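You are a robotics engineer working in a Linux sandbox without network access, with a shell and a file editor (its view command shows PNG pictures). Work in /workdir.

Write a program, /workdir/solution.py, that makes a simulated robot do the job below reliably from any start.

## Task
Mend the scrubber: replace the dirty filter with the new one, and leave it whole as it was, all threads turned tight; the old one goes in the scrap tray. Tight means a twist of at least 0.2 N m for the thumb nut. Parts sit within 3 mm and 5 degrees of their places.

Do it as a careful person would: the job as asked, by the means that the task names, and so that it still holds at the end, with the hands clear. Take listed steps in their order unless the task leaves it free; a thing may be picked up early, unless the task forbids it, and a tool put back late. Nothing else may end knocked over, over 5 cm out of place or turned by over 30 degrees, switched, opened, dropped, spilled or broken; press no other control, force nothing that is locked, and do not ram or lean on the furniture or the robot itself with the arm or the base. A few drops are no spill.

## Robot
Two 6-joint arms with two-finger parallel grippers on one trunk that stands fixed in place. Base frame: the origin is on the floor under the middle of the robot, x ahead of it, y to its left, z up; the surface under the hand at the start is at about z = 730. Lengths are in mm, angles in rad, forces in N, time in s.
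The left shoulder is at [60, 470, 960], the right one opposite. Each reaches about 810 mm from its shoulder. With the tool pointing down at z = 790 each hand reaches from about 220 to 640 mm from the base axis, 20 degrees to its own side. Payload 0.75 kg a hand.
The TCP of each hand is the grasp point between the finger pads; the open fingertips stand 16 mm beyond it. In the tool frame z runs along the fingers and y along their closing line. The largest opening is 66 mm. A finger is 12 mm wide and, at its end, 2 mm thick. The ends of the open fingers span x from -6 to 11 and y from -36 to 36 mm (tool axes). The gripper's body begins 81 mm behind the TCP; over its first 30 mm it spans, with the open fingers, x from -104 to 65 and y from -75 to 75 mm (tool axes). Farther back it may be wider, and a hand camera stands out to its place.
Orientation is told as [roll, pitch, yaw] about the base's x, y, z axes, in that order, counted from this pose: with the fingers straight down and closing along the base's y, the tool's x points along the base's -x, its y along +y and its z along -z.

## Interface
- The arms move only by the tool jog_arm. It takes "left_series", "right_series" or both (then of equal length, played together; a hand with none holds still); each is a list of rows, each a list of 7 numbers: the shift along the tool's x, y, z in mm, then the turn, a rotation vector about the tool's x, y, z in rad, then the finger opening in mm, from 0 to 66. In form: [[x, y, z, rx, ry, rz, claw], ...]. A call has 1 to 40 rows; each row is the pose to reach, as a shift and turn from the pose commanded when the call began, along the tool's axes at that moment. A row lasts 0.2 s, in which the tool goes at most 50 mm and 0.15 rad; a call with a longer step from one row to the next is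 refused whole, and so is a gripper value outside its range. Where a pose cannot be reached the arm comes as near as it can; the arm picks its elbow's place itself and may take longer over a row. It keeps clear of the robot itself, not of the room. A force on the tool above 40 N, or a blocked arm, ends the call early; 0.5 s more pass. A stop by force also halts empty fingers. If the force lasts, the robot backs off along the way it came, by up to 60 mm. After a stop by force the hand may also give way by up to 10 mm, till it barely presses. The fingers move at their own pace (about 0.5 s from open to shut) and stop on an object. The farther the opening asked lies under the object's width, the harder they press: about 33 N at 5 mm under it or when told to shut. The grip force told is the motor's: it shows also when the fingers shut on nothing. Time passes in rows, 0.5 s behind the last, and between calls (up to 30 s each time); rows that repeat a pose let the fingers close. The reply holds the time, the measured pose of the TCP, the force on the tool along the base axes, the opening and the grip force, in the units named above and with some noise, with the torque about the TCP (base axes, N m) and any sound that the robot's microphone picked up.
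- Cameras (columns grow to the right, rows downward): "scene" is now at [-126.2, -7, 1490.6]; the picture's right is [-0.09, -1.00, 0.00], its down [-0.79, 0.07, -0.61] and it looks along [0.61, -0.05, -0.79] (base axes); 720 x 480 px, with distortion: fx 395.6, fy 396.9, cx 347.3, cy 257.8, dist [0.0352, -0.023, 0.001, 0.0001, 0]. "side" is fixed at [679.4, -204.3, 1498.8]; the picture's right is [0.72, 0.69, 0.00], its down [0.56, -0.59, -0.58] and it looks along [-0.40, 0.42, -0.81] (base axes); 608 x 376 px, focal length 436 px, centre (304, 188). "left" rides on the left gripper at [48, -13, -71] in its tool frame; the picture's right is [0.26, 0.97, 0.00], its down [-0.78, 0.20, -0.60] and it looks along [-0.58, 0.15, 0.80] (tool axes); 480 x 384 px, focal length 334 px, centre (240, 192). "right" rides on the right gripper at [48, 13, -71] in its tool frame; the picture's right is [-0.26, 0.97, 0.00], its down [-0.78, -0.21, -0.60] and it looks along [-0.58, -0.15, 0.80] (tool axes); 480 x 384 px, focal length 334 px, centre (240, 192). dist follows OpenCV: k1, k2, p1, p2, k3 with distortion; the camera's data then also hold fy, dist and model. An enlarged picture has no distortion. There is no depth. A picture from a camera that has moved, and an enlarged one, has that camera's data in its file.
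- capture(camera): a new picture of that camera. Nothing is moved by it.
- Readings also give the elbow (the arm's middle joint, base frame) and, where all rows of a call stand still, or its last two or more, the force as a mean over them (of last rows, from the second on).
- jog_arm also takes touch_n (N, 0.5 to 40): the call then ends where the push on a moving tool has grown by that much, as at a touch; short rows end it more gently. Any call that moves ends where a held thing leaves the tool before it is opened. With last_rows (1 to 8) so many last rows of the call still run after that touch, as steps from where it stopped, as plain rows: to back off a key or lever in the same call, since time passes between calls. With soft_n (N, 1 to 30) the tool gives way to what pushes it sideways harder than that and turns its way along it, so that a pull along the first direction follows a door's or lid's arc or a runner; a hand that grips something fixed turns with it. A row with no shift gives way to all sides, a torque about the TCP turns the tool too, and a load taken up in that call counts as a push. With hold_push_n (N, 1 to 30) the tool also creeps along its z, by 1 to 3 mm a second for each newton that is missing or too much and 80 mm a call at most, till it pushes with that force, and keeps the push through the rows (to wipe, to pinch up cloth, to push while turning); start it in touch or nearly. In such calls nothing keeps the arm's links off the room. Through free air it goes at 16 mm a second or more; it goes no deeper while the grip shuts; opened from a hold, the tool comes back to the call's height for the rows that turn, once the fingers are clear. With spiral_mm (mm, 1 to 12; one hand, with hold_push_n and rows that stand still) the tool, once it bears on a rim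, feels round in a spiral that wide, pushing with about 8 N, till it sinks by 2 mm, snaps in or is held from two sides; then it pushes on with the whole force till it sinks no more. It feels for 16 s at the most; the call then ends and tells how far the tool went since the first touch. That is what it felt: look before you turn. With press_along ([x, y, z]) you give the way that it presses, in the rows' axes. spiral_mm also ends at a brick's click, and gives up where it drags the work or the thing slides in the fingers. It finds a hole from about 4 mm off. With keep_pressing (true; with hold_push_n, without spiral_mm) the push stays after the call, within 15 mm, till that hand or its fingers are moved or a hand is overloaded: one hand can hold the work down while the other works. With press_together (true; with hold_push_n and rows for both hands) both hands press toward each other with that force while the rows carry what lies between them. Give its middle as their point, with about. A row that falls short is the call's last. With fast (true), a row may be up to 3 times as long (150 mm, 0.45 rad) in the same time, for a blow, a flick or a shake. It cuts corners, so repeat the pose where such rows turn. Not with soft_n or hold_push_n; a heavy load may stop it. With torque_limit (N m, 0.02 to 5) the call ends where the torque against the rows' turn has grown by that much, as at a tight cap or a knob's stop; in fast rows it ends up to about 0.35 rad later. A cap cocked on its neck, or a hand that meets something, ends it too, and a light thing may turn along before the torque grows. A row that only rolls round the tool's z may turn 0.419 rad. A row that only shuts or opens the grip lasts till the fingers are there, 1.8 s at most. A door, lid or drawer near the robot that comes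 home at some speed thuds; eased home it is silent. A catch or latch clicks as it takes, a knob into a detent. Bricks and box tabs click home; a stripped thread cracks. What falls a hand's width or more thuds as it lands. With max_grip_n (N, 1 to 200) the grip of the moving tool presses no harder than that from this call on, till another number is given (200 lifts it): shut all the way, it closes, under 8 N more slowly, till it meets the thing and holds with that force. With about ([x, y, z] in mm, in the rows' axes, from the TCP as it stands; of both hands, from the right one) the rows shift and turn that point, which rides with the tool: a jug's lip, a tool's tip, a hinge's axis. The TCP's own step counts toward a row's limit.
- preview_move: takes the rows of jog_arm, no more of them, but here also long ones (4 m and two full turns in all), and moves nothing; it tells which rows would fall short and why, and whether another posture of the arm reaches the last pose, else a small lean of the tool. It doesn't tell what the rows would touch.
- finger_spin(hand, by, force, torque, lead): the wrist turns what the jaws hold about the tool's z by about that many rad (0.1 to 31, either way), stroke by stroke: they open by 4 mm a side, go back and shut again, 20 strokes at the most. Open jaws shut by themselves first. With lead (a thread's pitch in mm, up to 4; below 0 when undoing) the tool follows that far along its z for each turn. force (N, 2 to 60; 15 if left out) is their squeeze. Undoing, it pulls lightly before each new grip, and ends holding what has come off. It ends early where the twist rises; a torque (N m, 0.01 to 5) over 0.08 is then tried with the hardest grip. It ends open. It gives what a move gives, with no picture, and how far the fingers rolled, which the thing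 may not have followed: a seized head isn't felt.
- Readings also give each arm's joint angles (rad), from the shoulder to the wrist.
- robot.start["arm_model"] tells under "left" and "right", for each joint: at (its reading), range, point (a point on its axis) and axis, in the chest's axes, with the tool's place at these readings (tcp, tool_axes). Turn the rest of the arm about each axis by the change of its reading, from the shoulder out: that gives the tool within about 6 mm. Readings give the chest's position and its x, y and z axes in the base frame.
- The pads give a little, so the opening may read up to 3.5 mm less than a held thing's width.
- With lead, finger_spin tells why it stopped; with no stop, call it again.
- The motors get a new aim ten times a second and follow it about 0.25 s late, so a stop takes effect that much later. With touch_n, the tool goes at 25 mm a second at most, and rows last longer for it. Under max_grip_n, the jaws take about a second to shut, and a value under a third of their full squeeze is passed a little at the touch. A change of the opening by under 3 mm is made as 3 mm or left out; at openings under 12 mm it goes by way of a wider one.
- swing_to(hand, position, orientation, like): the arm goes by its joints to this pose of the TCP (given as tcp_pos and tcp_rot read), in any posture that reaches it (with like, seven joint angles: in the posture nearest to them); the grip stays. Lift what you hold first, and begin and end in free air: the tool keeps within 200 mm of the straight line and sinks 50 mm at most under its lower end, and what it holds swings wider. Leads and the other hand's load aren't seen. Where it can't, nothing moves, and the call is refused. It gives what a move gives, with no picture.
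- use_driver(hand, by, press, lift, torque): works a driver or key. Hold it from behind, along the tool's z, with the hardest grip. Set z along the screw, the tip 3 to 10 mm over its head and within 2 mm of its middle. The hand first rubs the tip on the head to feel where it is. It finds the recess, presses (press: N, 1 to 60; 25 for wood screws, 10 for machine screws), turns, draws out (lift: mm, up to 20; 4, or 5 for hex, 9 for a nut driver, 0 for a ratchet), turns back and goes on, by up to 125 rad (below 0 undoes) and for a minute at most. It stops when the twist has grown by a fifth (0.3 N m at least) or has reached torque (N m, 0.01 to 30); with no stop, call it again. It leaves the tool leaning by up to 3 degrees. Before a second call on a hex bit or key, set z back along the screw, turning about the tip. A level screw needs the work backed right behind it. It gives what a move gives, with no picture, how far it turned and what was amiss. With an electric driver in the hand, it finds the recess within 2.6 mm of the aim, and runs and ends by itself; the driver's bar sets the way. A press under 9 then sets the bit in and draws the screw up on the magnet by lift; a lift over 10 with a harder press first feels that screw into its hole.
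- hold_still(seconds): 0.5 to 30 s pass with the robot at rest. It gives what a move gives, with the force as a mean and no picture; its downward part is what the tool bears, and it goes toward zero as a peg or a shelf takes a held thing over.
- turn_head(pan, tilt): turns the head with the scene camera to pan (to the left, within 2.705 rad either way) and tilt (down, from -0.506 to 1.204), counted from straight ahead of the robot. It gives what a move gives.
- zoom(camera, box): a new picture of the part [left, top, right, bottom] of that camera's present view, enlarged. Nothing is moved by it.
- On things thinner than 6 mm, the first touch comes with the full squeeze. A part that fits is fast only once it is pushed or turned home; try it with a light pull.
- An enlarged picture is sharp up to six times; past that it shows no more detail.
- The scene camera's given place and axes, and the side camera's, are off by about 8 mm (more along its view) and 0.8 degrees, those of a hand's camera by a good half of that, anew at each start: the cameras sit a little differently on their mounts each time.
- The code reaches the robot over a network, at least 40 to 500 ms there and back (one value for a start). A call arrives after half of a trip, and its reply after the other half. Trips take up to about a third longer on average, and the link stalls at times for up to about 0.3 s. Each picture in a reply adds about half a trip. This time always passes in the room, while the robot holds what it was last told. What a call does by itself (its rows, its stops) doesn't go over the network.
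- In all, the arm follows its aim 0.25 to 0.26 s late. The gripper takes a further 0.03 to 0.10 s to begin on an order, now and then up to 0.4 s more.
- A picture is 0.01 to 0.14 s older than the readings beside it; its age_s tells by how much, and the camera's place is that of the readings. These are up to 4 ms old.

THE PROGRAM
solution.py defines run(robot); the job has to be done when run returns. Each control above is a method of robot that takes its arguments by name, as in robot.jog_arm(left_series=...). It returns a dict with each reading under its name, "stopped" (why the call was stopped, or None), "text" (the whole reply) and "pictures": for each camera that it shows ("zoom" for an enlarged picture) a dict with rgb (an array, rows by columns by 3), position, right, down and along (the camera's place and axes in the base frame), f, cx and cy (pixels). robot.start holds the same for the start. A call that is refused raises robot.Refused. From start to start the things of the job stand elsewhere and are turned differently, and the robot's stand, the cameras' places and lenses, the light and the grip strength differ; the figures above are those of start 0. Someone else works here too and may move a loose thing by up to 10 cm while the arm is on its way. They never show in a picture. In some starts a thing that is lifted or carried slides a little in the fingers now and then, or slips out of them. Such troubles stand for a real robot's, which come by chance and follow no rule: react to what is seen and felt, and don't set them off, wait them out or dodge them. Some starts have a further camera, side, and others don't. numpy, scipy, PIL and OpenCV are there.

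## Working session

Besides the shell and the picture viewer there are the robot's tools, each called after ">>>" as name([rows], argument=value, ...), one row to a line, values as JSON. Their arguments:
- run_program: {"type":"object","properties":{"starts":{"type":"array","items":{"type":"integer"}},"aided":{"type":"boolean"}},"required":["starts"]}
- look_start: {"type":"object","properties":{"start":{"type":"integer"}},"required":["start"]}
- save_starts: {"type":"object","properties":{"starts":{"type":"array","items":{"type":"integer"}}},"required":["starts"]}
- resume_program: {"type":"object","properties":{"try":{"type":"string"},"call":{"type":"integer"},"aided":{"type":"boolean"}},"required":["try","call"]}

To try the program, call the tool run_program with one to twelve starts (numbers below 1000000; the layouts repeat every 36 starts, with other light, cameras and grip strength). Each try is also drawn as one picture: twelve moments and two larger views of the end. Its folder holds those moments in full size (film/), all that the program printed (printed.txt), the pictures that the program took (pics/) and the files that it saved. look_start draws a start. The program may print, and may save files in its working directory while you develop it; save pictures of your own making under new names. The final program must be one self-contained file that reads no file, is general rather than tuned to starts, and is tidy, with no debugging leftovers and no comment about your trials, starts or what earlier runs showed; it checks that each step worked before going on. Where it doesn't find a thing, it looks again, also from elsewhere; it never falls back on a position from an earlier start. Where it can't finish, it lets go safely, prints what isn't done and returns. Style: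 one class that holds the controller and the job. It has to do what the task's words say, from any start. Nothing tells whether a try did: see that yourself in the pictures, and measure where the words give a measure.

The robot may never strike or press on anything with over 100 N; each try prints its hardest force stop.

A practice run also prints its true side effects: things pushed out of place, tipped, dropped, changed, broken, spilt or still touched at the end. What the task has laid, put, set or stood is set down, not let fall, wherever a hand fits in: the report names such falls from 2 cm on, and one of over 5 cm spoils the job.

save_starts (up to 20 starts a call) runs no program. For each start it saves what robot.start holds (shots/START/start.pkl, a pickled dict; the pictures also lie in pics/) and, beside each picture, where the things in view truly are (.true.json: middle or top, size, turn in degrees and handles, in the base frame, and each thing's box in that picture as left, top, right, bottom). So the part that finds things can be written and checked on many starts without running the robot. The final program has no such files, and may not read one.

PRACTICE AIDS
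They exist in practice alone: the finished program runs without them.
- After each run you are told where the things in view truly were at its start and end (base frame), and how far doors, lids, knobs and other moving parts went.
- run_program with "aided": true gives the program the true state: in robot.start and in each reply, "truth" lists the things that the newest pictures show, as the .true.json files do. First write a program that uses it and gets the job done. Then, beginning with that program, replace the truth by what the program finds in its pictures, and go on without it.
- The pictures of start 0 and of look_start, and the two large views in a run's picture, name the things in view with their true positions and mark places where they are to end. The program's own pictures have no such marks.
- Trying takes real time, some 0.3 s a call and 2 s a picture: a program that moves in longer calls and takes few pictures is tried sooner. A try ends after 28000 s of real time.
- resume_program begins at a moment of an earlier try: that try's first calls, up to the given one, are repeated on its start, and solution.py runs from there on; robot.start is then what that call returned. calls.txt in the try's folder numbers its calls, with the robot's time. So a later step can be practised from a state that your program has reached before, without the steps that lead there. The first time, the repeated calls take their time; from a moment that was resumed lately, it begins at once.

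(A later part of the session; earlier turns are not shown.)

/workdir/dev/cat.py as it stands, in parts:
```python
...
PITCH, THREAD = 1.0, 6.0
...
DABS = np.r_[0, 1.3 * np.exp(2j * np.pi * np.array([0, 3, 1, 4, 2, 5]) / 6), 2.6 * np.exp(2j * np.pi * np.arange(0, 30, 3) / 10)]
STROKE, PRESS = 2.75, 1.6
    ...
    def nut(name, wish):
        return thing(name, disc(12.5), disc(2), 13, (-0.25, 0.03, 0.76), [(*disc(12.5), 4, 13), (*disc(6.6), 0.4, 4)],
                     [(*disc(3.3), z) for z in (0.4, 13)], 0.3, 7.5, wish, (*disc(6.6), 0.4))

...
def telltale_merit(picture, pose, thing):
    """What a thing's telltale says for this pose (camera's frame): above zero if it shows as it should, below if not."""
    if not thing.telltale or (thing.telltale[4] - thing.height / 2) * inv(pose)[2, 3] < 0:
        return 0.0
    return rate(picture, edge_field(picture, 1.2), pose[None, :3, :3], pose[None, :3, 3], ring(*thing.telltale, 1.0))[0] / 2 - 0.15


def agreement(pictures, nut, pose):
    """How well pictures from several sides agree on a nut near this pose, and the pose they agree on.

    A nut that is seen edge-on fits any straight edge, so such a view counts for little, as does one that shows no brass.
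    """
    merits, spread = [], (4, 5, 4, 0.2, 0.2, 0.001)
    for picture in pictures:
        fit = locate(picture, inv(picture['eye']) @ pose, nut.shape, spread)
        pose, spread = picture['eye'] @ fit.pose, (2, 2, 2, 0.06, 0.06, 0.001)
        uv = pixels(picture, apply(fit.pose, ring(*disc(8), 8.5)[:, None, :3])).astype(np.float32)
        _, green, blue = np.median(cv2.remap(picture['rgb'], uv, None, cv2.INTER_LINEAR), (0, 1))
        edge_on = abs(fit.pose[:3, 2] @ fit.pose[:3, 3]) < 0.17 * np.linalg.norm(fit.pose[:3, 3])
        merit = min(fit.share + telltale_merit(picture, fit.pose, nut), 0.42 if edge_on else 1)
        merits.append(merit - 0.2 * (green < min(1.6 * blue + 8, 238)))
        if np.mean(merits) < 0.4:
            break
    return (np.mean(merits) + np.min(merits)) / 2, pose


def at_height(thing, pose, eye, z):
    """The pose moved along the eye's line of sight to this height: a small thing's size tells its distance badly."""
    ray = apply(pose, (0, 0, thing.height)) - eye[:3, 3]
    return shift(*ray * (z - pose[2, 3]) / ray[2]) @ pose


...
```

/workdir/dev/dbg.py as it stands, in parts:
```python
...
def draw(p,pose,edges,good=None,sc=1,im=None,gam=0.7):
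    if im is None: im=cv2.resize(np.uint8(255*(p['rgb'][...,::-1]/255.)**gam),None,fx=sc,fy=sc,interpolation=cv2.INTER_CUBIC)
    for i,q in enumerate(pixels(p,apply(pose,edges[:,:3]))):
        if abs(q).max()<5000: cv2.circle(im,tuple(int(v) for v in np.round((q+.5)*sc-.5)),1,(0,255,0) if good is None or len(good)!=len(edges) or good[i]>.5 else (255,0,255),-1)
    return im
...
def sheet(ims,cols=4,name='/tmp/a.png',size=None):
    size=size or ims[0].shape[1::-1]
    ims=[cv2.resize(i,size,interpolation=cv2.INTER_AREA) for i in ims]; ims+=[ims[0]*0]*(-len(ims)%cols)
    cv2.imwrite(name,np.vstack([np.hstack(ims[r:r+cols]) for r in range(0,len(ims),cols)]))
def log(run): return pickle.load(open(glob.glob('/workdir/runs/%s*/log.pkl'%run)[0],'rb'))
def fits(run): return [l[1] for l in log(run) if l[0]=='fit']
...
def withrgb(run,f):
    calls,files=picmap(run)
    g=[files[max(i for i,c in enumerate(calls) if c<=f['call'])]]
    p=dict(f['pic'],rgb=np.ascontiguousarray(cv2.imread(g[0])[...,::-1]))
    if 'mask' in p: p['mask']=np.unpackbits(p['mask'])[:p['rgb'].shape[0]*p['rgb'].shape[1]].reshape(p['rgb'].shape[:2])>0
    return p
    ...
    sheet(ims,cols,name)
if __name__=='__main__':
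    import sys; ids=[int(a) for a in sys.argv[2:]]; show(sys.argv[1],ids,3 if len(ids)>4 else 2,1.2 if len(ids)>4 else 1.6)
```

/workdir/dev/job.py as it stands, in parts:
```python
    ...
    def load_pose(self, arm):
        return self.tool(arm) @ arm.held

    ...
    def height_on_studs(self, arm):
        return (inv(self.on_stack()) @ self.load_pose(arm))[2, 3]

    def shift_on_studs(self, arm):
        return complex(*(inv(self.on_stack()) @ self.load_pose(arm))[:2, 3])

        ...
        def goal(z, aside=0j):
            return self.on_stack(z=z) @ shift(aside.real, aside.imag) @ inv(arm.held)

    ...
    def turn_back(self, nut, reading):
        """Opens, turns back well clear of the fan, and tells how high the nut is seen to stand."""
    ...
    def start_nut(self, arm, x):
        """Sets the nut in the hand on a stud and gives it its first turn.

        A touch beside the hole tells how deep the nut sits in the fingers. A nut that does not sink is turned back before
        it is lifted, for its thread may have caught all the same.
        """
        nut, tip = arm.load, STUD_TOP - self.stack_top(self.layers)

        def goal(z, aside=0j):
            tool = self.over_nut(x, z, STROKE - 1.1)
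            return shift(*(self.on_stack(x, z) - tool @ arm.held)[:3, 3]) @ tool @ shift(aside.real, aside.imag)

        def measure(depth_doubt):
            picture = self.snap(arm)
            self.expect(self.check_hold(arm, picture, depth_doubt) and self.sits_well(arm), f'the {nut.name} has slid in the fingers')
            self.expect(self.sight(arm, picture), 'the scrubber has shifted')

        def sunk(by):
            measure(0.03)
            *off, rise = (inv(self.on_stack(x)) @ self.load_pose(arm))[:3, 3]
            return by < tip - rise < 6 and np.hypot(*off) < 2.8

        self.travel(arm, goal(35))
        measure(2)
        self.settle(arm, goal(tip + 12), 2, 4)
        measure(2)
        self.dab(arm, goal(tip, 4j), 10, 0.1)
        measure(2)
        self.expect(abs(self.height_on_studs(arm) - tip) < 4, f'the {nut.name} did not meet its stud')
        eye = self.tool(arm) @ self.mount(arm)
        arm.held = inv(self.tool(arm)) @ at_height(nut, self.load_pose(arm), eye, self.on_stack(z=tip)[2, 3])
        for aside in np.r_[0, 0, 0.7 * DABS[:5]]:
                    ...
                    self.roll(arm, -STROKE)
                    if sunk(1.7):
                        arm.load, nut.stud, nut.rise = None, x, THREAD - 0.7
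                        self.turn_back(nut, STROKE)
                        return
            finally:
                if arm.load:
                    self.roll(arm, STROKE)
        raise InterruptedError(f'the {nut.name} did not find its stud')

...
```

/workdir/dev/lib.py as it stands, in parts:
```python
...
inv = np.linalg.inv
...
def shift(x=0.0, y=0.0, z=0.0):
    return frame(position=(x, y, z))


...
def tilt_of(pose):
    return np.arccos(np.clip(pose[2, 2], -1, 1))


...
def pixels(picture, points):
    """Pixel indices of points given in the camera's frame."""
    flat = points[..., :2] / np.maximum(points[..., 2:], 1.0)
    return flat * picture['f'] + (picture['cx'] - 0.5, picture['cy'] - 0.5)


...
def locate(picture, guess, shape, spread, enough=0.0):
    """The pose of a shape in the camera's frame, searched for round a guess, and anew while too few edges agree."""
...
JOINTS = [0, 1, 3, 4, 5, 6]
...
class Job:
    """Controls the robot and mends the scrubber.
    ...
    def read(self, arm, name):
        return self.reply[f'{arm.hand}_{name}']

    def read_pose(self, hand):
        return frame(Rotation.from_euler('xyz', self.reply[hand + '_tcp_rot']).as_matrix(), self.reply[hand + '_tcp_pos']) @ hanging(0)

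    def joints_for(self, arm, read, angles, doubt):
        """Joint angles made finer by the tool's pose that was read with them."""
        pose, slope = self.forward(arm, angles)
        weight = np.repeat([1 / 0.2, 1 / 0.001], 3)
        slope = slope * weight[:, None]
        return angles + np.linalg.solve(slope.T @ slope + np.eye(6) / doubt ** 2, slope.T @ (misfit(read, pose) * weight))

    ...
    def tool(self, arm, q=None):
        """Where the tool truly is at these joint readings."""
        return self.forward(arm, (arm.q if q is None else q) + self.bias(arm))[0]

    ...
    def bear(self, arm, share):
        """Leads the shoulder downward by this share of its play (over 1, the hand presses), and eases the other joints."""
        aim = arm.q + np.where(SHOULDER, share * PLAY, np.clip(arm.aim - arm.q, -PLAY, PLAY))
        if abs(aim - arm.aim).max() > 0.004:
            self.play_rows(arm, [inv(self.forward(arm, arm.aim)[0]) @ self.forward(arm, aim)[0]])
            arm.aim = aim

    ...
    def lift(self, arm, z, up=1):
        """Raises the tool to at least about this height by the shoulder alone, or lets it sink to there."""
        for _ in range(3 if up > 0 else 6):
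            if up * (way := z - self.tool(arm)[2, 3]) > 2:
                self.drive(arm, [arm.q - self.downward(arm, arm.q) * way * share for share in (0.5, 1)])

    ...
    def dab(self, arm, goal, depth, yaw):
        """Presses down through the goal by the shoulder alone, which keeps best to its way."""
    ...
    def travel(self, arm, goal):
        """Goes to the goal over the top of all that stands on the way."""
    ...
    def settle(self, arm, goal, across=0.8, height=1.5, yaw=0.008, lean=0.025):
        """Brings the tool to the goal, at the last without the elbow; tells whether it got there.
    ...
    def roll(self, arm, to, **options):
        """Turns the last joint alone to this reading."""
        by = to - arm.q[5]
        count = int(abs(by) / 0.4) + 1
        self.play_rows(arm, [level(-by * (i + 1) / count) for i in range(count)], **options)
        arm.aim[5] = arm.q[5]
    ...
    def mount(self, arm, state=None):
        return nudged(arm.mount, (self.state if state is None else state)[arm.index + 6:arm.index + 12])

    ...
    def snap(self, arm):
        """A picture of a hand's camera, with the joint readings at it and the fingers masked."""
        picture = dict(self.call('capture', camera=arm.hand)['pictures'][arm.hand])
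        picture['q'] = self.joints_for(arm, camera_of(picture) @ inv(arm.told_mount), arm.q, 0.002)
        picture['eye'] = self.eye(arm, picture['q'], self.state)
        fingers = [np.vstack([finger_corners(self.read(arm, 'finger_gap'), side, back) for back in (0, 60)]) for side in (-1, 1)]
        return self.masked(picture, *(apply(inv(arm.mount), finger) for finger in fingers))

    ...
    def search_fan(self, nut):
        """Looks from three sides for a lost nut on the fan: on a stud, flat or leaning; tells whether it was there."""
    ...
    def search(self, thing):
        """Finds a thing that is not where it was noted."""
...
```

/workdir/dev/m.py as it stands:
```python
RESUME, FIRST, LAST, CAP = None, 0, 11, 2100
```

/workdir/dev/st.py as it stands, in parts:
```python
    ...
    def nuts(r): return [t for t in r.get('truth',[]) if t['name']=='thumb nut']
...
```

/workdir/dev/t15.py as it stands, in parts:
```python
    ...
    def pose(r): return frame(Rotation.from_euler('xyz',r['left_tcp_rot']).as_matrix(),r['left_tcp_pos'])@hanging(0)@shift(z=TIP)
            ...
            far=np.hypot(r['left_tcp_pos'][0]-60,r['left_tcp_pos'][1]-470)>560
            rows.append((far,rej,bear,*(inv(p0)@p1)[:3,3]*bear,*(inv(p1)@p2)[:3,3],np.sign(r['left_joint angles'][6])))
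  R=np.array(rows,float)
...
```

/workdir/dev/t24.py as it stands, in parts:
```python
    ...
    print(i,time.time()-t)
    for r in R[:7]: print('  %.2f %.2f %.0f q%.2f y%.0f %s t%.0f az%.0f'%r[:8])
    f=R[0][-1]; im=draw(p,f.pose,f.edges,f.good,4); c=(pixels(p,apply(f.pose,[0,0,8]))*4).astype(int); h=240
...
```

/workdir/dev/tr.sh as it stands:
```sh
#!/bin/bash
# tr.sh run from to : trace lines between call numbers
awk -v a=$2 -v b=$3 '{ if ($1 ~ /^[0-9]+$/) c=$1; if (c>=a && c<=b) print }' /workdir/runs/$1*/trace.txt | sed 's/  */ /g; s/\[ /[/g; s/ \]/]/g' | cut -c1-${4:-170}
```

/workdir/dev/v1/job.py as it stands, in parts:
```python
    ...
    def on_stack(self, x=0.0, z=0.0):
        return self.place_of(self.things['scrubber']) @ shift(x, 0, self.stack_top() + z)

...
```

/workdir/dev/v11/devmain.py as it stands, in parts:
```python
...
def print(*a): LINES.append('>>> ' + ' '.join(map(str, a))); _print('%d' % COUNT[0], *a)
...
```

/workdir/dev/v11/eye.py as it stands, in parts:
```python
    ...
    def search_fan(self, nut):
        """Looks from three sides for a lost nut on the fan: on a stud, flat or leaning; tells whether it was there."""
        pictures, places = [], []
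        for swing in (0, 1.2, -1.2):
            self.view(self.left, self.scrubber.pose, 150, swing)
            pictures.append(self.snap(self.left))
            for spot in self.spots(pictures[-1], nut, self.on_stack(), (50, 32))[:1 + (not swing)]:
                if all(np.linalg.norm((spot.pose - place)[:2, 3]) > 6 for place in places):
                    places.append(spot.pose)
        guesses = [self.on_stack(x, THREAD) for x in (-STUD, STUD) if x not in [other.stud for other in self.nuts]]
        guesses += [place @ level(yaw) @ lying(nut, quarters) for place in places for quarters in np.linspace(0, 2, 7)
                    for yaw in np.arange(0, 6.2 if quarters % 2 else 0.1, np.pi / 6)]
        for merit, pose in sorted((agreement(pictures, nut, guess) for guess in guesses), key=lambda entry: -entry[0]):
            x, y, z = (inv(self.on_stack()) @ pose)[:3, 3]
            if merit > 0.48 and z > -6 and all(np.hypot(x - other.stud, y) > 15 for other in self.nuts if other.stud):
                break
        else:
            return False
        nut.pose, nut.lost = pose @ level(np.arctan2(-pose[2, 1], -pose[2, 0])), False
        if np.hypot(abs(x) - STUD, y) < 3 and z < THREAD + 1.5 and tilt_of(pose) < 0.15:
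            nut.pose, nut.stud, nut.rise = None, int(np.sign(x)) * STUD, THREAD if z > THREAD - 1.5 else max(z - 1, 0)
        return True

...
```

```bash
cd /workdir/dev; cat x2.py; cat t25.py; for r in 036_start5007 036_start5024 036_start5018; do echo == $r; grep -B14 -A3 -E ">>> Trying again: (the left nut has slid|the scrubber has shifted)" ../runs/$r/trace.txt | sed 's/  */ /g; s/\[ /[/g; s/ \]/]/g' | cut -c1-190; done
```

```text
RESUME, FIRST, LAST, CAP = None, 0, 99, 760
def x_steps(self):
    left,right=self.nuts; key=int(sum(self.robot.start['left_tcp_pos'])*10)
    rng=np.random.default_rng(key); done=set()
    def once(name,f):
        def g():
            if name not in done: done.add(name); f()
        return g
    def unseat():
        arm,hold=self.left,hanging(0,(0,0,30+TIP)); pose=self.scrubber.pose
        self.open_for(arm,self.fan); self.travel(arm,pose@shift(z=100)@hold); self.settle(arm,pose@shift(z=70)@hold,1.5,4)
        self.move(arm,pose@shift(z=2)@hold,pace=5,touch_n=25); self.grip(arm,0); t=self.tool(arm)
        a=rng.uniform(0,6.3); r=rng.uniform(7,15); off=level(rng.uniform(-.12,.12),(r*np.cos(a),r*np.sin(a),0))
        goal=pose@off@inv(pose)@t
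        self.move(arm,shift(z=20)@t,shift(z=20)@goal,pace=4); self.move(arm,shift(z=5)@goal,pace=4); self.bear(arm,0.5); self.grip(arm,arm.opening); self.move(arm,shift(z=100)@self.tool(arm),pace=6)
        self.say('UNSEATED')
    def again(): self.expect(self.sight_again(),'not again')
    def drop():
        arm=self.take(left); a=rng.uniform(-1.9,1.9); r=rng.uniform(4,8)
        tool=self.over_nut(-STUD,16,0); goal=shift(*(self.on_stack(-STUD+r*np.cos(a),16)@shift(y=r*np.sin(a))-tool@arm.held)[:3,3])@tool
        self.travel(arm,shift(z=10)@goal); self.settle(arm,goal,1.5,2.5)
        self.release(arm).lost=True; self.grip(arm,40); self.say('DROPPED'); self.move(arm,shift(z=40)@self.tool(arm),pace=6)
    S=[('find',self.prepare)]
    if key%3==0:
        for k in range(5): S+=[('unseat',once(k,unseat)),('again',again)]
    else:
        S+=[('drop',once('d1',drop)),('take',lambda:self.take(left))]
        S+=[('drop',once('d2',drop)),('take',lambda:self.take(left))]
        S+=[('start',lambda:self.start_nut(self.take_to_fit(left),-STUD) if not left.stud else None),('stroke',lambda:(self.stroke(left,4),self.turn_back(left,STROKE)))]
    return S
Job.steps=x_steps
from dbg import *
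import time,sys,lib,copy
def test(run,ck,ids,mode):
    F=fits(run)
    c,d=pickle.load(open(glob.glob('../runs/%s/ck_%s*.pkl'%(run,ck))[-1],'rb'))
    j=Job.__new__(Job); vars(j).update(d)
    pics=[withrgb(run,F[i]) for i in ids]
    for p in pics: p['eye']=j.eye(j.left,p['q'],j.state)
    j.view=lambda *a:None; j.snap=lambda a:pics.pop(0)
    nut=j.nuts[0]
    if mode=='none': nut=copy.copy(nut); nut.stud=None
    if mode=='stud': nut.stud=None
    R=[]; taken=[n.stud for n in j.nuts if n.stud]
    def ag(*a):
        r=agreement(*a); R.append(r); return r
    lib.agreement=ag
    t=time.time(); r=j.search_fan(nut)
    R.sort(key=lambda r:-r[0])
    print(run,mode,r,'%.0fs'%(time.time()-t),len(R),nut.stud,nut.rise,None if nut.pose is None else nut.pose[2,:3],' | '.join('%.2f %s t%.0f'%(m,np.round((inv(j.on_stack())@P@shift(z=6.5))[:3,3]),np.degrees(tilt_of(P))) for m,P in [(m,P) for m,P in R if all(np.hypot(*((inv(j.on_stack())@P)[:2,3]-(x,0)))>15 for x in taken)][:4]),flush=True)
def survey(run):
    F=fits(run); return [i for i,f in enumerate(F) if 'q' in f['pic']][:3]
if sys.argv[1]=='a':
    test('033_start169','1_143',[50,54,58],'lost'); test('033_start169','1_143',[54,58,40],'lost')
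for s in sys.argv[2:]:
    run='033_start'+s
    for mode in ('none','stud'): test(run,'1_',survey(run),mode)
== 036_start5007
574 t903 TRUE nut 431,71,839,-59,1
575 t904 TRUE nut 433,70,845,-58,1
575 t904 lift 2 1.3
576 t907 TRUE nut 433,71,856,-120,0
577 t908 TRUE nut 431,70,854,-121,0
577 t908 settle 2 True [0.7 1.2 -2.1 0.1 -0. 0.3]
579 t910 TRUE nut 434,71,855,-121,0
580 t912 TRUE nut 431,72,855,-121,1
581 t913 TRUE nut 431,70,856,-121,1
583 t916 settle 5 True [-0.2 0.6 -3.1 -0.1 -0.1 -0.1]
584 t918 TRUE fan 430,37,815,-90,0; nut 430,72,835,-121,0
584 t918 dab [-0.1 0.2 8. -0.6 -0.5 -0.1] [-4.6, 3.0, -0.8] h -0.0
585 t918 hold left nut True #158 0.38 [3.9 0.1 0. -0.1 -2. 0.] [3.2 0.8 3.2 -0.6 -6. 0.2]
586 t920 roll J7 2.712 gap 24.8 33.1 F [-5.9, 4.6, 1.5] M -0.27 [428.5 71.3 841.4]
>>> Trying again: the left nut has slid in the fingers.
587 t923 TRUE nut 431,73,872,-119,1
587 t923 move [429.3 72.9 877.9] [-0.8 -1.7 3.6 -0.2 0.2 -2.] [-0.5, -0.3, -3.0]
588 t929 TRUE nut 409,59,884,78,2
== 036_start5024
520 t845 sight left True #151 0.79 [0. 1.3 -0.2 -0.2 -0.3 -0.2] s5 [424.5 30.9 739.8] -90.4 [5 -8 7 14 1 -23] [-34.7 -0.2 7.8]
521 t847 TRUE base 430,36,787,-89,2; fan 429,36,817,-90,2; cart 429,35,798,-90,2; new 430,35,778,-90,2; nut 429,73,836,87,2
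521 t847 roll J7 2.729 gap 23.2 32.7 F [4.7, -4.8, 6.0] M -0.08 [425.7 63.5 850.1]
522 t848 TRUE base 430,35,785,-90,0; fan 429,35,815,-90,0; cart 429,35,796,-90,0; new 430,35,776,-90,0; nut 428,74,843,87,2
522 t848 lift 1 -1.3
523 t851 TRUE nut 438,75,849,27,1
524 t853 TRUE nut 438,76,846,26,1
524 t853 settle 2 True [-0.2 -0. -0.5 0. -0.1 0.1]
526 t855 settle 1 True [-0.1 0.2 -0.6 -0. 0.1 -0.4]
527 t858 TRUE nut 436,78,834,27,1
527 t858 dab [0.1 -0.7 3.7 -0.5 -0.2 -0.4] [-5.4, 5.1, 4.1] h 4.3
528 t858 hold left nut True #152 0.54 [8.8 0.4 0. 0.3 0.5 -0.] [6.9 0.2 2.2 0.3 1.4 0.4]
529 t859 TRUE nut 429,80,834,88,1
529 t859 roll J7 2.738 gap 22.6 32.7 F [1.8, 0.2, 10.0] M -0.03 [426.5 69.5 847.7]
>>> Trying again: the left nut has slid in the fingers.
530 t862 TRUE nut 428,81,872,88,1
530 t862 move [425.4 70. 885.5] [1.1 -0.5 2.1 -0.1 -0. -0.6] [-0.5, 0.3, -3.0]
531 t868 TRUE nut 416,51,876,-70,1
--
717 t1144 lift 3 2.0
718 t1145 TRUE nut 430,-2,846,35,4
718 t1145 settle 1 True [0.2 0.4 -0.8 0.2 0.2 0.3]
719 t1146 TRUE nut 430,-2,844,35,4
720 t1148 TRUE nut 430,-1,835,35,0
720 t1148 dab [-0.4 -0. 2.9 1.3 1. 0.3] [6.0, -8.0, 13.6] h 5.1
721 t1148 hold right nut True #202 0.54 [0.3 -0.2 -0. 0.2 -0.2 0.] [-1.2 0. 1.7 0.5 -0.1 0.3]
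721 t1148 sight left True #204 0.58 [-0.5 -0.3 -0.7 -0.1 0.5 0.7] s5 [422.7 34.9 739.7] -90.8 [6 -18 25 9 1 -24] [36.8 1. 5.6]
723 t1155 TRUE nut 430,-1,835,142,0
723 t1155 roll J7 -2.744 gap 24.8 32.9 F [-4.8, 5.3, 3.3] M 0.04 [422. -1.3 848.]
724 t1155 hold right nut True #205 0.52 [0.6 0.5 0. -0.1 -0.6 0.] [-0.7 0.5 1.7 0.3 -0.7 0.3]
724 t1155 sight left False #207 0.78 [0.2 -13.6 0.6 -11.4 0.8 0.2] s8 [422.7 34.9 739.7] -90.8 [6 -18 25 9 1 -24] [37.4 0.3 4.2]
725 t1161 TRUE nut 431,-1,835,95,0
725 t1161 roll J7 2.732 gap 24.8 33.4 F [2.8, -5.3, 9.8] M -0.01 [423.3 -1. 847.1]
>>> Trying again: the scrubber has shifted.
726 t1164 TRUE nut 430,1,875,96,2
726 t1164 move [421.9 1. 886.4] [1.4 -2. 0.7 1.2 0.9 -0.7] [6.7, -10.2, -0.1]
727 t1170 TRUE nut 412,57,874,-60,3
== 036_start5018
934 t1660 TRUE nut 430,0,834,-88,3
934 t1660 roll J7 1.159 gap 24.8 33.3 F [5.3, -4.7, 9.2] M 0.16 [427.5 2.2 845.5]
935 t1662 roll J7 1.107 gap 24.8 32.8 F [10.0, -10.9, 10.7] M 0.3 [427.4 2. 845.2]
936 t1664 roll J7 1.053 gap 24.9 32.8 F [-3.6, 5.6, 1.4] M 0.37 [426.4 2. 845.2]
937 t1665 roll J7 0.992 gap 24.9 33.4 F [-3.1, 4.6, 2.0] M 0.33 [425.9 1.7 845.3]
938 t1667 roll J7 0.919 gap 24.9 32.7 F [10.2, -13.3, 10.4] M 0.23 [425.8 1.6 844.6]
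939 t1668 TRUE cart 430,36,799,-91,3; new 431,35,779,-91,3; nut 430,1,834,-91,3
939 t1668 roll J7 0.855 gap 24.8 33.3 F [-2.4, 4.2, 1.3] M 0.15 [425.2 2. 844.2]
940 t1670 TRUE base 430,35,788,-90,3; nut 430,1,834,-94,3
940 t1670 roll J7 0.797 gap 24.8 32.9 F [11.3, -14.3, 9.5] M 0.17 [425.5 2. 844.]
940 t1670 wrench 0.333
941 t1671 TRUE fan 431,38,818,-90,3; nut 430,3,834,-95,3
943 t1674 lift 1 1.9
945 t1676 sight left False #199 0.59 [0.7 -0.2 3. 0.2 -2.7 -0.] s158 [424.3 36.3 739.9] -90.5 [-3 1 -3 -6 51 -2] 
>>> Trying again: the scrubber has shifted.
947 t1684 move [424.9 2. 892.6] [1.2 -1.5 1.6 2. 1.6 -0.4] [2.5, -4.1, -2.3]
949 t1690 RESEAT [423.5 35.5 743.6] y-91 t3.1
951 t1697 settle 1 True [-0.6 0.8 -0.5 -0.1 0.3 0.4]
```

```bash
cd /workdir/runs; python - <<'EOF'
import glob,re
import numpy as np
for d in sorted(glob.glob('03[46]_*')):
    L=open(d+'/trace.txt').read().split('\n'); out=[]; nut=None; last=None; seq=[]
    for i,l in enumerate(L):
        m=re.search(r'TRUE.*nut (.*)',l)
        if m: nut=m.group(1).split()[-1].split(',')
        if re.search(r' dab ',l) and i+3<len(L):
            blk=' '.join(L[i+1:i+4])
            if 'nut' in blk and re.search(r'hold \w+ nut',blk):
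                m=re.search(r'sight left (\w+).*?\] \[([^\]]*)\]\s*(?:\d+ t|$|>>>)',blk)
                s=[x for x in L[i+1:i+4] if 'sight left' in x]
                if s:
                    v=np.array(s[0].rsplit('[',1)[1].rstrip('] ').split(),float)
                    seq.append('%s:%.1f/%.1f'%(nut[2][1:],np.hypot(abs(v[0])-36,v[1]),v[2]))
                else: seq.append(nut[2][1:]+':-')
        if '=====' in l and seq: seq.append('|')
    if seq: print(d[-9:],' '.join(seq))
EOF
```

```text
4_start12 31:1.1/6.1 35:1.9/7.9 35:1.1/4.5 |
4_start13 36:0.5/5.1 35:2.0/7.4 38:4.2/6.3 35:0.8/4.0 |
4_start16 38:1.7/8.3 35:0.4/6.0 |
34_start3 31:0.6/5.9 38:1.9/10.2 38:4.2/8.0 35:0.4/5.5 |
34_start4 38:3.1/7.3 35:0.0/5.2 |
34_start5 38:3.4/9.1 37:0.9/6.8 |
34_start7 38:5.1/7.8 35:0.7/5.4 |
34_start9 38:3.9/7.9 35:0.2/5.9 |
start5007 36:0.7/5.4 38:0.6/10.2 38:2.2/7.3 36:1.1/3.8 38:0.1/4.0 35:- | 38:4.9/7.5 35:1.5/5.7 | 38:5.4/5.8 35:1.3/5.4 |
start5010 38:1.7/8.3 36:0.8/5.6 | | 38:2.6/8.3 36:0.2/5.4 |
start5011 37:2.6/5.8 38:2.4/9.0 35:1.4/6.8 | 38:3.8/7.1 35:0.7/4.7 |
start5016 38:4.9/9.1 35:1.7/5.6 | 38:2.8/8.0 35:1.7/4.8 |
start5017 35:0.4/4.5 35:3.0/7.8 38:2.5/5.7 35:1.5/2.7 38:1.9/4.3 | 38:5.4/7.5 38:1.6/8.3 35:1.6/6.2 | 38:3.5/6.9 35:1.6/5.7 |
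start5018 38:2.9/6.9 35:1.0/5.7 | 38:3.8/7.4 35:0.7/5.6 | |
start5019 36:0.5/5.5 35:2.0/8.0 38:2.7/6.4 38:3.6/4.0 38:1.2/3.9 | |
start5020 38:4.6/8.3 35:0.7/5.5 | 38:3.9/8.7 35:2.2/4.8 |
start5021 38:2.7/7.4 36:0.3/5.7 | 38:2.8/8.1 35:1.1/5.4 |
start5022 38:3.9/7.2 35:0.4/5.9 | 38:3.6/7.7 35:0.0/6.0 |
start5023 38:3.2/7.4 35:1.4/5.5 | 38:3.9/7.1 35:1.0/5.9 |
start5024 36:1.6/4.7 35:1.3/7.8 34:- | 38:2.2/8.1 36:0.4/5.9 | 38:5.1/7.8 35:1.3/5.6 | 38:3.6/7.4 36:0.9/5.4 |
```

```bash
cd /workdir/dev; cat dbg.py | head -30; ls ../runs/036_start5019/ck_*; python - <<'EOF'
from dbg import *
F=fits('036_start5019')
print([(i,f['call'],'q' in f['pic']) for i,f in enumerate(F) if 575<=f['call']<=600])
EOF
ls ../runs/036_start5019/pics/*.png | xargs -n1 basename | sort -n | awk -F_ '$1>=629 && $1<=660' | tr '\n' ' '
```

```text
from lib import *
import pickle,glob
np.set_printoptions(precision=2,suppress=True,linewidth=200)
def draw(p,pose,edges,good=None,sc=1,im=None,gam=0.7):
    if im is None: im=cv2.resize(np.uint8(255*(p['rgb'][...,::-1]/255.)**gam),None,fx=sc,fy=sc,interpolation=cv2.INTER_CUBIC)
    for i,q in enumerate(pixels(p,apply(pose,edges[:,:3]))):
        if abs(q).max()<5000: cv2.circle(im,tuple(int(v) for v in np.round((q+.5)*sc-.5)),1,(0,255,0) if good is None or len(good)!=len(edges) or good[i]>.5 else (255,0,255),-1)
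    return im
def rectify(p,pose,z=0,s=8,a=56,b=36,gam=0.7):
    X,Y=np.meshgrid(np.arange(-a,a,1/s),np.arange(b,-b,-1/s))
    u=pixels(p,apply(pose,np.stack([X,Y,z+0*X],-1))).astype(np.float32)
    return np.uint8(255*(cv2.remap(np.ascontiguousarray(p['rgb'][...,::-1]),u,None,cv2.INTER_CUBIC)/255.)**gam)
def sheet(ims,cols=4,name='/tmp/a.png',size=None):
    size=size or ims[0].shape[1::-1]
    ims=[cv2.resize(i,size,interpolation=cv2.INTER_AREA) for i in ims]; ims+=[ims[0]*0]*(-len(ims)%cols)
    cv2.imwrite(name,np.vstack([np.hstack(ims[r:r+cols]) for r in range(0,len(ims),cols)]))
def log(run): return pickle.load(open(glob.glob('/workdir/runs/%s*/log.pkl'%run)[0],'rb'))
def fits(run): return [l[1] for l in log(run) if l[0]=='fit']
def show(run,ids,cols=3,sc=1.3,name='/tmp/a.png'):
    F=fits(run); ims=[]
    for i in ids:
        f=F[i]; im=draw(withrgb(run,f),f['fit']['pose'],f['fit']['edges'],f['fit']['good'],sc); cv2.putText(im,'#%d %.2f'%(i,f['fit']['share']),(5,20),0,.7,(0,255,255),2); ims.append(im)
    sheet(ims,cols,name)
import functools,os
@functools.lru_cache(None)
def picmap(run):
    d=glob.glob('/workdir/runs/%s*'%run)[0]
    files=sorted([g for g in glob.glob(d+'/pics/*.png') if not os.path.basename(g).startswith('000')],key=lambda g:int(os.path.basename(g).split('_')[0]))
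    L=[l for l in log(run) if l[0]!='fit']
    first=min([l[1]['call'] for l in log(run) if l[0]=='fit' ][:1])
../runs/036_start5019/ck_0_0.pkl
../runs/036_start5019/ck_1_19.pkl
../runs/036_start5019/ck_2_150.pkl
../runs/036_start5019/ck_3_299.pkl
../runs/036_start5019/ck_4_322.pkl
../runs/036_start5019/ck_5_345.pkl
../runs/036_start5019/ck_6_368.pkl
../runs/036_start5019/ck_7_429.pkl
../runs/036_start5019/ck_8_452.pkl
../runs/036_start5019/ck_9_475.pkl
../runs/036_start5019/ck_9_484.pkl
../runs/036_start5019/ck_9_575.pkl
../runs/036_start5019/ck_9_584.pkl
[(168, 575, True), (169, 575, True), (170, 577, True), (171, 579, True), (172, 580, True), (173, 580, True), (174, 584, True), (175, 584, True)]
629_left.png 631_left.png 634_left.png 635_left.png 639_left.png 641_left.png 643_left.png 645_left.png 648_zoom.png 649_zoom.png 651_left.png 653_left.png 655_left.png 657_left.png 659_left.png 
```

```bash
cd /workdir/dev; python - <<'EOF'
s=open('job.py').read()
a=s.index("        self.travel(arm, goal(35))\n"); b=s.index("        raise InterruptedError(f'the {nut.name} did not find its stud')")
new='''        def gauge():
            self.dab(arm, goal(tip, 5.3j), 10, 0.1)
            measure(2)
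            touched = 2.7 < abs(self.shift_on_studs(arm) - x) < 8 and abs(self.height_on_studs(arm) - tip) < 4
            if touched:
                eye = self.tool(arm) @ self.mount(arm)
                arm.held = inv(self.tool(arm)) @ at_height(nut, self.load_pose(arm), eye, self.on_stack(z=tip)[2, 3])
            self.lift(arm, self.tool(arm)[2, 3] + 8)
            return touched

        self.travel(arm, goal(35))
        measure(2)
        self.settle(arm, goal(tip + 12), 2, 4)
        measure(2)
        for aside in np.r_[0, 0, 0, 0.7 * DABS[:5]]:
            if not gauge():
                continue
            self.dab(arm, goal(tip, aside), 10, 0.1)
            try:
                if sunk(0.6):
                    self.bear(arm, 1.5)
                    self.roll(arm, -STROKE)
                    if sunk(1.7):
                        arm.load, nut.stud, nut.rise = None, x, THREAD - 0.7
                        self.turn_back(nut, STROKE)
                        return
            finally:
                if arm.load:
                    self.roll(arm, STROKE)
            self.lift(arm, self.tool(arm)[2, 3] + 8)
'''
s=s[:a]+new+s[b:]
old="""        A touch beside the hole tells how deep the nut sits in the fingers. A nut that does not sink is turned back before
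        it is lifted, for its thread may have caught all the same.
"""
new="""        Before each attempt, a touch beside the hole tells how deep the nut sits in the fingers. A nut that does not sink is
        turned back before it is lifted, for its thread may have caught all the same.
"""
assert old in s
open('job.py','w').write(s.replace(old,new))
EOF
./mk.sh m.py
cat > t26.py <<'EOF'
from dbg import *
import time,sys,lib,json
from PIL import Image
def load(run,ck,nums,calls):
    D='../runs/%s/'%run
    c,d=pickle.load(open(D+ck,'rb')); j=Job.__new__(Job); vars(j).update(d)
    L=[l for l in log(run) if l[0]!='fit']; pics=[]
    for n,c in zip(nums,calls):
        p=json.load(open(D+'pics/%03d_left.json'%n)); p['rgb']=np.array(Image.open(D+'pics/%03d_left.png'%n).convert('RGB'))
        r=[l[2] for l in L[:c] if 'left_tcp_pos' in l[2]][-1]; j.reply=r
        j.left.q=j.joints_for(j.left,j.read_pose('left'),np.array(r['left_joint angles'])[JOINTS],0.001)
        j.call=lambda *a,**k:{'pictures':{'left':p}}
        pics.append(j.snap(j.left))
    return j,pics
def test(j,pics,nut,name):
    left=list(pics); j.view=lambda *a:None; j.snap=lambda a:left.pop(0); R=[]
    def ag(*a):
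        r=agreement(*a); R.append(r); return r
    lib.agreement=ag
    t=time.time(); r=j.search_fan(nut); R.sort(key=lambda r:-r[0])
    print(name,r,'%.0fs'%(time.time()-t),len(R),nut.stud,' | '.join('%.2f %s t%.0f'%(m,np.round((inv(j.on_stack())@P@shift(z=6.5))[:3,3]),np.degrees(tilt_of(P))) for m,P in R[:6]),flush=True)
    ims=[]
    for m,P in R[:2]:
        for p in pics:
            f=locate(p,inv(p['eye'])@P,nut.shape,(2,2,2,.06,.06,.001)); im=draw(p,f.pose,f.edges,f.good,3)
            u=((pixels(p,f.pose[:3,3]))*3).astype(int); im=np.pad(im,((200,200),(200,200),(0,0)))[u[1]:u[1]+400,u[0]:u[0]+400].copy()
            cv2.putText(im,'%.2f %.2f'%(f.share,telltale_merit(p,f.pose,nut)),(5,20),0,.7,(0,255,255),2); ims.append(im)
    sheet(ims,3)
    return R
if __name__=='__main__':
    j,pics=load('036_start5019','ck_9_584.pkl',(641,643,645),(586,588,590))
    test(j,pics,j.nuts[0],'5019')
EOF
python t26.py
```

```text
5019 False 24s 188 None 0.45 [-36.   6.  10.] t57 | 0.45 [-37.   7.  13.] t58 | 0.45 [-37.   7.  13.] t58 | 0.45 [-36.   6.   9.] t57 | 0.44 [-35.   6.   9.] t57 | 0.44 [-35.   6.   8.] t56
```

View /tmp/a.png

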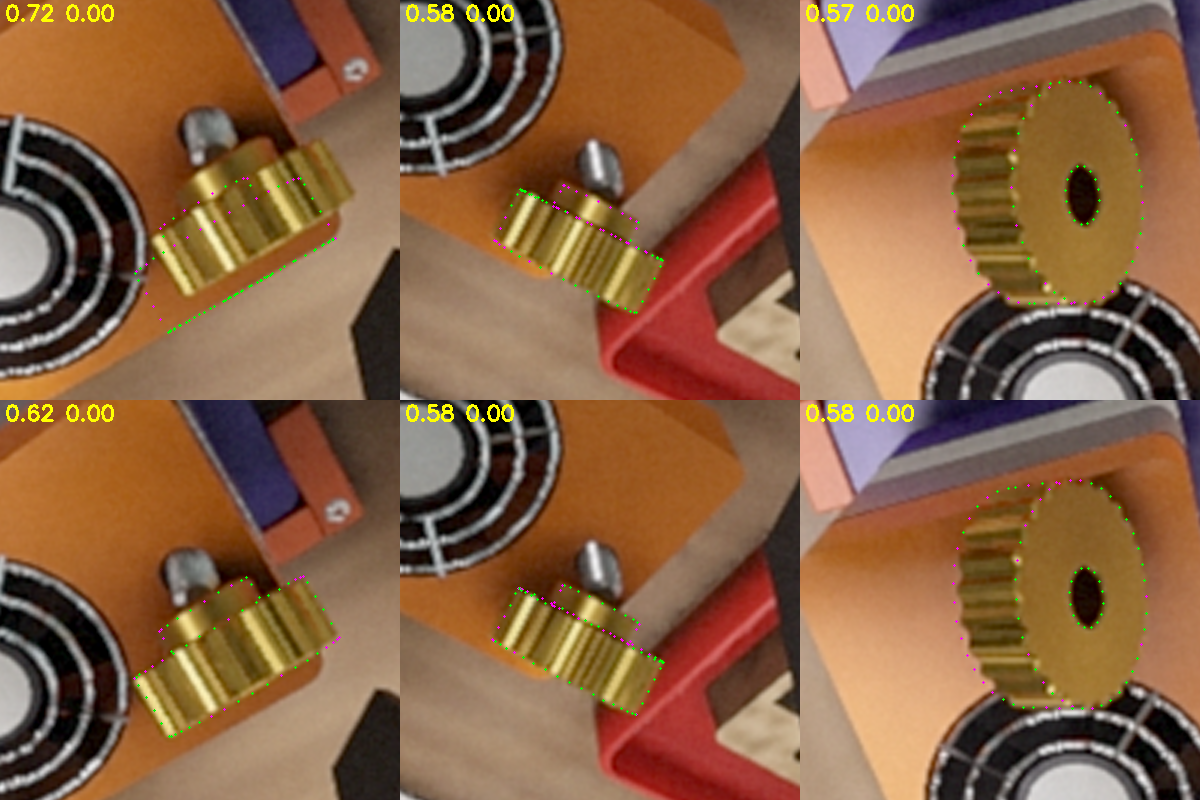

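```bash
cd /workdir/dev; cat > t27.py <<'EOF'
from t26 import *
import copy,os
for s in sys.argv[1:]:
    run='036_start'+s
    F=fits(run); ids=[i for i,f in enumerate(F) if 'q' in f['pic']]
    ids=[i for k,i in enumerate(ids) if k==0 or F[i]['call']!=F[ids[k-1]]['call']][:3]
    c,d=pickle.load(open(sorted(glob.glob('../runs/%s/ck_1_*.pkl'%run))[0],'rb')); j=Job.__new__(Job); vars(j).update(d)
    pics=[withrgb(run,F[i]) for i in ids]
    for p in pics: p['eye']=j.eye(j.left,p['q'],j.state)
    left=list(pics); j.view=lambda *a:None; j.snap=lambda a:left.pop(0); R=[]
    nut=copy.copy(j.nuts[0]); nut.stud=None
    def ag(*a):
        r=agreement(*a); R.append(r); return r
    lib.agreement=ag
    # also rate guesses all over the fan, as if spots had been found there
    keep=j.spots; j.spots=lambda p,t,pl,h:[SimpleNamespace(pose=j.on_stack(*xy[:1])@shift(y=xy[1])) for xy in [[(-20,20),(20,-20)],[(15,22)],[(-15,-22)]][2-len(left)]]
    r=j.search_fan(nut); R.sort(key=lambda r:-r[0])
    R=[(m,P) for m,P in R if all(np.hypot(*((inv(j.on_stack())@P)[:2,3]-(x,0)))>15 for x in (-36,36)) and (inv(j.on_stack())@P)[2,3]>-6]
    print(s,r,len(R),' | '.join('%.2f %s t%.0f'%(m,np.round((inv(j.on_stack())@P@shift(z=6.5))[:3,3]),np.degrees(tilt_of(P))) for m,P in R[:3]),flush=True)
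EOF
export OMP_NUM_THREADS=1; (python t27.py 5007 5010 5011 5016 5017 > /tmp/n1.txt 2>&1 &) ; python t27.py 5018 5019 5020 5021 5022; sleep 8; cat /tmp/n1.txt; grep -h -A3 DROPPED ../runs/034_*/trace.txt | grep -c .; grep -h "search_fan" ../runs/034_*/trace.txt ../runs/036_*/trace.txt | sed 's/  */ /g' | cut -c1-90
```

```text
5018 False 235 0.40 [-30. -27.  21.] t125 | 0.39 [-18. -23.   8.] t94 | 0.38 [-17.  12.   8.] t59
5019 False 229 0.39 [-16.   7.  11.] t65 | 0.39 [-20.  13.  15.] t87 | 0.39 [24.  3. 10.] t109
5020 False 244 0.39 [16. 16. 14.] t93 | 0.39 [-16. -19.  14.] t81 | 0.39 [-10. -10.  13.] t83
5021 False 223 0.39 [-15.  18.  11.] t107 | 0.39 [ 15. -21.  15.] t103 | 0.39 [ 16. -25.  10.] t82
5022 False 228 0.40 [ 22. -23.  12.] t76 | 0.39 [11. -7. 17.] t163 | 0.39 [-7. 18. 10.] t74
5007 False 224 0.40 [ 7.  0. 14.] t158 | 0.40 [-15.   1.   8.] t80 | 0.40 [ -1. -22.  11.] t90
5010 False 236 0.40 [ 4. -5. 23.] t133 | 0.40 [-14.  21.  12.] t106 | 0.40 [-19.  21.  13.] t106
5011 False 240 0.39 [-27.  11.  12.] t59 | 0.39 [-22. -17.  16.] t47 | 0.39 [ 21. -20.  14.] t59
5016 False 221 0.40 [ 8. -2. 25.] t126 | 0.40 [16. 20. 13.] t107 | 0.40 [ 9. -1. 13.] t163
5017 False 241 0.40 [-30.  22.  19.] t124 | 0.39 [11. -0. 17.] t151 | 0.38 [-16. -13.  16.] t58
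79
147 t254 search_fan True None 6.0 [424.7 65.6 834.4] y-154 t32.9
166 t323 search_fan True None 6.0 [443.6 68.3 835.6] y-19 t41.6
150 t229 search_fan True None 6.0 [440.3 117.2 833.4] y-49 t36.4
168 t289 search_fan True None 6.0 [423.2 120.6 832.7] y-154 t36.7
151 t213 search_fan True None 6.0 [494.6 118.6 833.5] y18 t37.5
172 t276 search_fan True None 6.0 [490.4 120.8 836.1] y45 t45.9
158 t247 search_fan True None 6.0 [420.3 59.5 830.5] y-123 t14.7
179 t302 search_fan True None 6.0 [422.1 60.3 831.9] y-123 t35.3
149 t210 search_fan True None 6.0 [431.4 68. 834. ] y-125 t43.2
169 t265 search_fan True None 6.0 [448.1 73.4 832.3] y-7 t30.2
156 t215 search_fan True None 6.0 [444.6 78.3 832.1] y10 t17.5
175 t265 search_fan True None 6.0 [440.2 69.5 833.7] y-49 t42.7
154 t224 search_fan True None 6.0 [428. 65.2 834.6] y-63 t44.3
177 t306 search_fan True None 6.0 [430.7 67. 834.3] y-43 t41.7
159 t287 search_fan True None 6.0 [480.6 115. 833.6] y-73 t41.3
184 t370 search_fan True None 6.0 [486.9 120.1 833.1] y-22 t37.6
615 t935 search_fan True -36 6.0 
590 t1010 search_fan False None 5.3 [428.3 69.9 830.5] y-90 t0.0
```

```bash
cd /workdir/dev; sed -i 's/if merit > 0.48 and z > -6/if merit > 0.43 and z > -6/' eye.py; grep -n "merit > 0.43" eye.py; grep -h "^RESUME" ../runs/02*/solution.py ../runs/031*/solution.py 2>/dev/null | sort -u | grep -v None | head -3; echo "RESUME, FIRST, LAST, CAP = '/workdir/runs/036_start5019/ck_9_584.pkl', 9, 11, 2100" > r.py; ./mk.sh r.py; sed -n 583,586p ../runs/036_start5019/calls.txt
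```

```text
305:            if merit > 0.43 and z > -6 and all(np.hypot(x - other.stud, y) > 15 for other in self.nuts if other.stud):
RESUME, FIRST, LAST, CAP = '/workdir/runs/022_start110/ck_9_393.pkl', 9, 9, 760
RESUME, FIRST, LAST, CAP = '/workdir/runs/022_start113/ck_2_145.pkl', 2, 2, 1750
RESUME, FIRST, LAST, CAP = '/workdir/runs/022_start113/ck_2_145.pkl', 2, 2, 3000
583 997.0 s jog_arm
584 997.3 s capture
585 999.8 s jog_arm
586 1000.1 s capture
```

>>> resume_program(try="036_start5019", call=584, aided=true)

```text
start 5019: the program ran to its end; ended at 1675 s after 419 calls; force stops 0; side effects: none; picture: runs/037_start5019/film.png
truly, at the start (base frame, mm): filter middle [381.0, -143.0, 748.0], turned -178.0 degrees; carbon cartridge middle [430.0, 35.0, 796.0], turned -90.0 degrees; scrubber fan middle [430.0, 35.0, 815.0], turned -90.0 degrees; thumb nut middle [430.0, 71.0, 829.0], turned -90.0 degrees; thumb nut middle [430.0, -1.0, 829.0], turned -90.0 degrees; dirty filter middle [430.0, 35.0, 776.0], turned -90.0 degrees; scrap top [450.0, 200.0, 743.0], turned -90.0 degrees; pump spray bottle middle [340.0, 317.0, 785.0], turned -90.0 degrees; scrap tray middle [450.0, 200.0, 751.0], turned -90.0 degrees; bed adhesive stick middle [340.0, 383.0, 773.0], turned -90.0 degrees; adhesive cap middle [272.0, 315.0, 742.0], turned -90.0 degrees; air scrubber base middle [430.0, 35.0, 785.0], turned -90.0 degrees; spray cap middle [272.0, 375.0, 743.0], turned -90.0 degrees; cleaning caddy middle [375.0, -321.0, 747.0], turned -90.0 degrees; air scrubber project board middle [495.0, 35.0, 737.0], turned -90.0 degrees; yellow cloth middle [479.0, 415.0, 756.0], its own corners [[490.0, 419.0, 735.0], [581.0, 361.0, 772.0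], [542.0, 378.0, 764.0], [405.0, 457.0, 731.0]], 22% lying open
truly, at the end (base frame, mm): filter middle [431.0, 34.0, 776.0], turned 89.0 degrees; carbon cartridge middle [430.0, 34.0, 796.0], turned -91.0 degrees; scrubber fan middle [431.0, 34.0, 815.0], turned -90.0 degrees; thumb nut middle [431.0, 70.0, 829.0], turned 58.0 degrees; thumb nut middle [430.0, -2.0, 829.0], turned 4.0 degrees; dirty filter middle [447.0, 197.0, 752.0], turned -1.0 degrees; scrap top [450.0, 199.0, 743.0], turned -90.0 degrees; pump spray bottle middle [340.0, 317.0, 785.0], turned -90.0 degrees; bed adhesive stick middle [340.0, 383.0, 773.0], turned -90.0 degrees; spray cap middle [272.0, 375.0, 743.0], turned -90.0 degrees; adhesive cap middle [272.0, 315.0, 742.0], turned -90.0 degrees; cleaning caddy middle [375.0, -321.0, 747.0], turned -90.0 degrees; yellow cloth middle [479.0, 415.0, 756.0], its own corners [[490.0, 419.0, 735.0], [581.0, 361.0, 772.0], [542.0, 378.0, 764.0], [405.0, 457.0, 731.0]], 22% lying open; switch lead plug middle [326.0, -547.0, 735.0], turned -180.0 degrees; fan lead plug middle [238.0, -539.0, 735.0], turned -180.0 degrees; motor lead plug middle [438.0, -507.0, 735.0], turned -90.0 degrees
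819 The left nut took a twist of 0.23 N m.
996 The right nut took a twist of 0.22 N m.
1003 The scrubber has its new filter, both nuts are tight and the dirty filter lies in the scrap tray.
1003 t 1674.4 cpu 64
```

```bash
cd /workdir/dev; ./tr.sh 037_start5019 584 900 150 | grep -E -B1 -A2 " dab |search_fan|plan |place " | grep -vE "^--|settle|lift" | cut -c1-165 | head -70
```

```text
590 t1008 spots left nut 0.06 [435.8 73.5 824.2] y-90 t0.0; 0.04 [442.2 10.2 823.7] y-90 t0.0
590 t1008 search_fan True None 5.3 [434.1 69.8 834.8] y0 t58.4
590 t1008 plan left nut left 0.68 [-6.9 0. 16.9] [428.5 69.7 831.4] y0 t58.4
592 t1035 look left left nut True #0 0.72 [-1.8 0. 0.9 -0.4 1.3 -0.] [428.4 69.8 833.4] y1 t59.7
604 t1050 spots scrap tray 
604 t1050 place left nut [285.1 62.4 739.9] y-90 t0.0
605 t1059 TRUE nut 284,64,782,-45,1
606 t1059 hold left nut True #3 0.56 [-1.3 -0.5 0.3 0. -1. -0.] [-8.6 -0.4 8.7 -0.7 50.8 -0.]
613 t1070 look left left nut True #4 0.68 [1.1 -0.3 -1.8 0.2 1.1 0.] [287.9 55.4 740.4] y-89 t0.0
613 t1070 plan left nut left 0 [1.5 0. 21.8] [287.9 55.4 740.4] y-89 t0.0
615 t1076 look left left nut True #5 0.75 [-1.4 -3.1 -2.3 -0.6 -0.7 -0.] [284.7 57.5 739.3] y-89 t0.0
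636 t1110 TRUE nut 426,75,838,92,0
636 t1110 dab [-0.8 -1.8 0.5 0.1 -0.2 -0.] [-3.9, 5.2, 9.9] h 7.5
637 t1110 hold left nut True #12 0.56 [-0.5 -0.4 -0.2 -0. 3.2 0.] [-1.2 -0.3 0.8 0.4 0.6 0.2]
637 t1110 sight left True #13 0.76 [0. 0.1 -0.3 -0.2 -0.1 0.1] s1 [428.1 33.7 739.8] -89.4 [5 2 -12 -12 19 9] [-40.6 -3.4 7.5]
647 t1126 TRUE nut 430,71,835,92,0
647 t1126 dab [-0.6 -0.4 2.6 0.1 0. -0.1] [-4.3, 4.5, 7.4] h 5.4
648 t1126 hold left nut True #14 0.56 [0.1 0.1 -0. 0.2 0. -0.] [-1.4 -0.3 1.3 0.6 0.6 0.2]
648 t1126 sight left True #15 0.76 [0.2 -0.1 0. -0.2 -0.3 0.] s0 [428.2 33.8 739.8] -89.3 [5 2 -12 -12 19 10] [-36.4 0.6 5.5]
819 t1372 ===== 10 tighten the right nut
819 t1372 plan right nut left 0 [1.5 0. 21.8] [338. 63.2 738.8] y1 t0.0
821 t1377 look left right nut True #40 0.73 [-0. -0. -0.9 0.2 0.3 0.] [337.3 63.1 739.2] y1 t0.0
838 t1404 dab [1.1 -0.6 0.4 0.5 0.2 0.1] [-5.9, 6.0, 6.7] h 7.6
839 t1404 hold right nut True #47 0.59 [0.5 0.2 -0.3 0.2 -1.2 -0.] [-0.4 0. -0.6 1. -0.4 -0.1]
839 t1404 sight left True #48 0.60 [-0.2 0.2 0.9 0.6 0.3 -0.1] s8 [429. 33.5 739.9] -90.7 [5 5 -17 -12 18 5] [31.3 -4.3 6.8]
843 t1411 TRUE nut 431,-1,835,36,0
843 t1411 dab [-0.4 -1.1 3. 1.8 1.5 -0.2] [-7.6, 8.6, 4.9] h 5.0
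844 t1411 hold right nut True #49 0.52 [0.3 0. -0. 0.6 0.4 0.] [-0.9 -0.2 0.6 1.6 -0. -0.1]
844 t1411 sight left True #51 0.54 [-0.3 0.5 -0.5 -0.1 0.1 0.6] s3 [429.4 33.4 739.8] -90.3 [5 5 -17 -12 18 6] [35.5 0.4 5.3]
```

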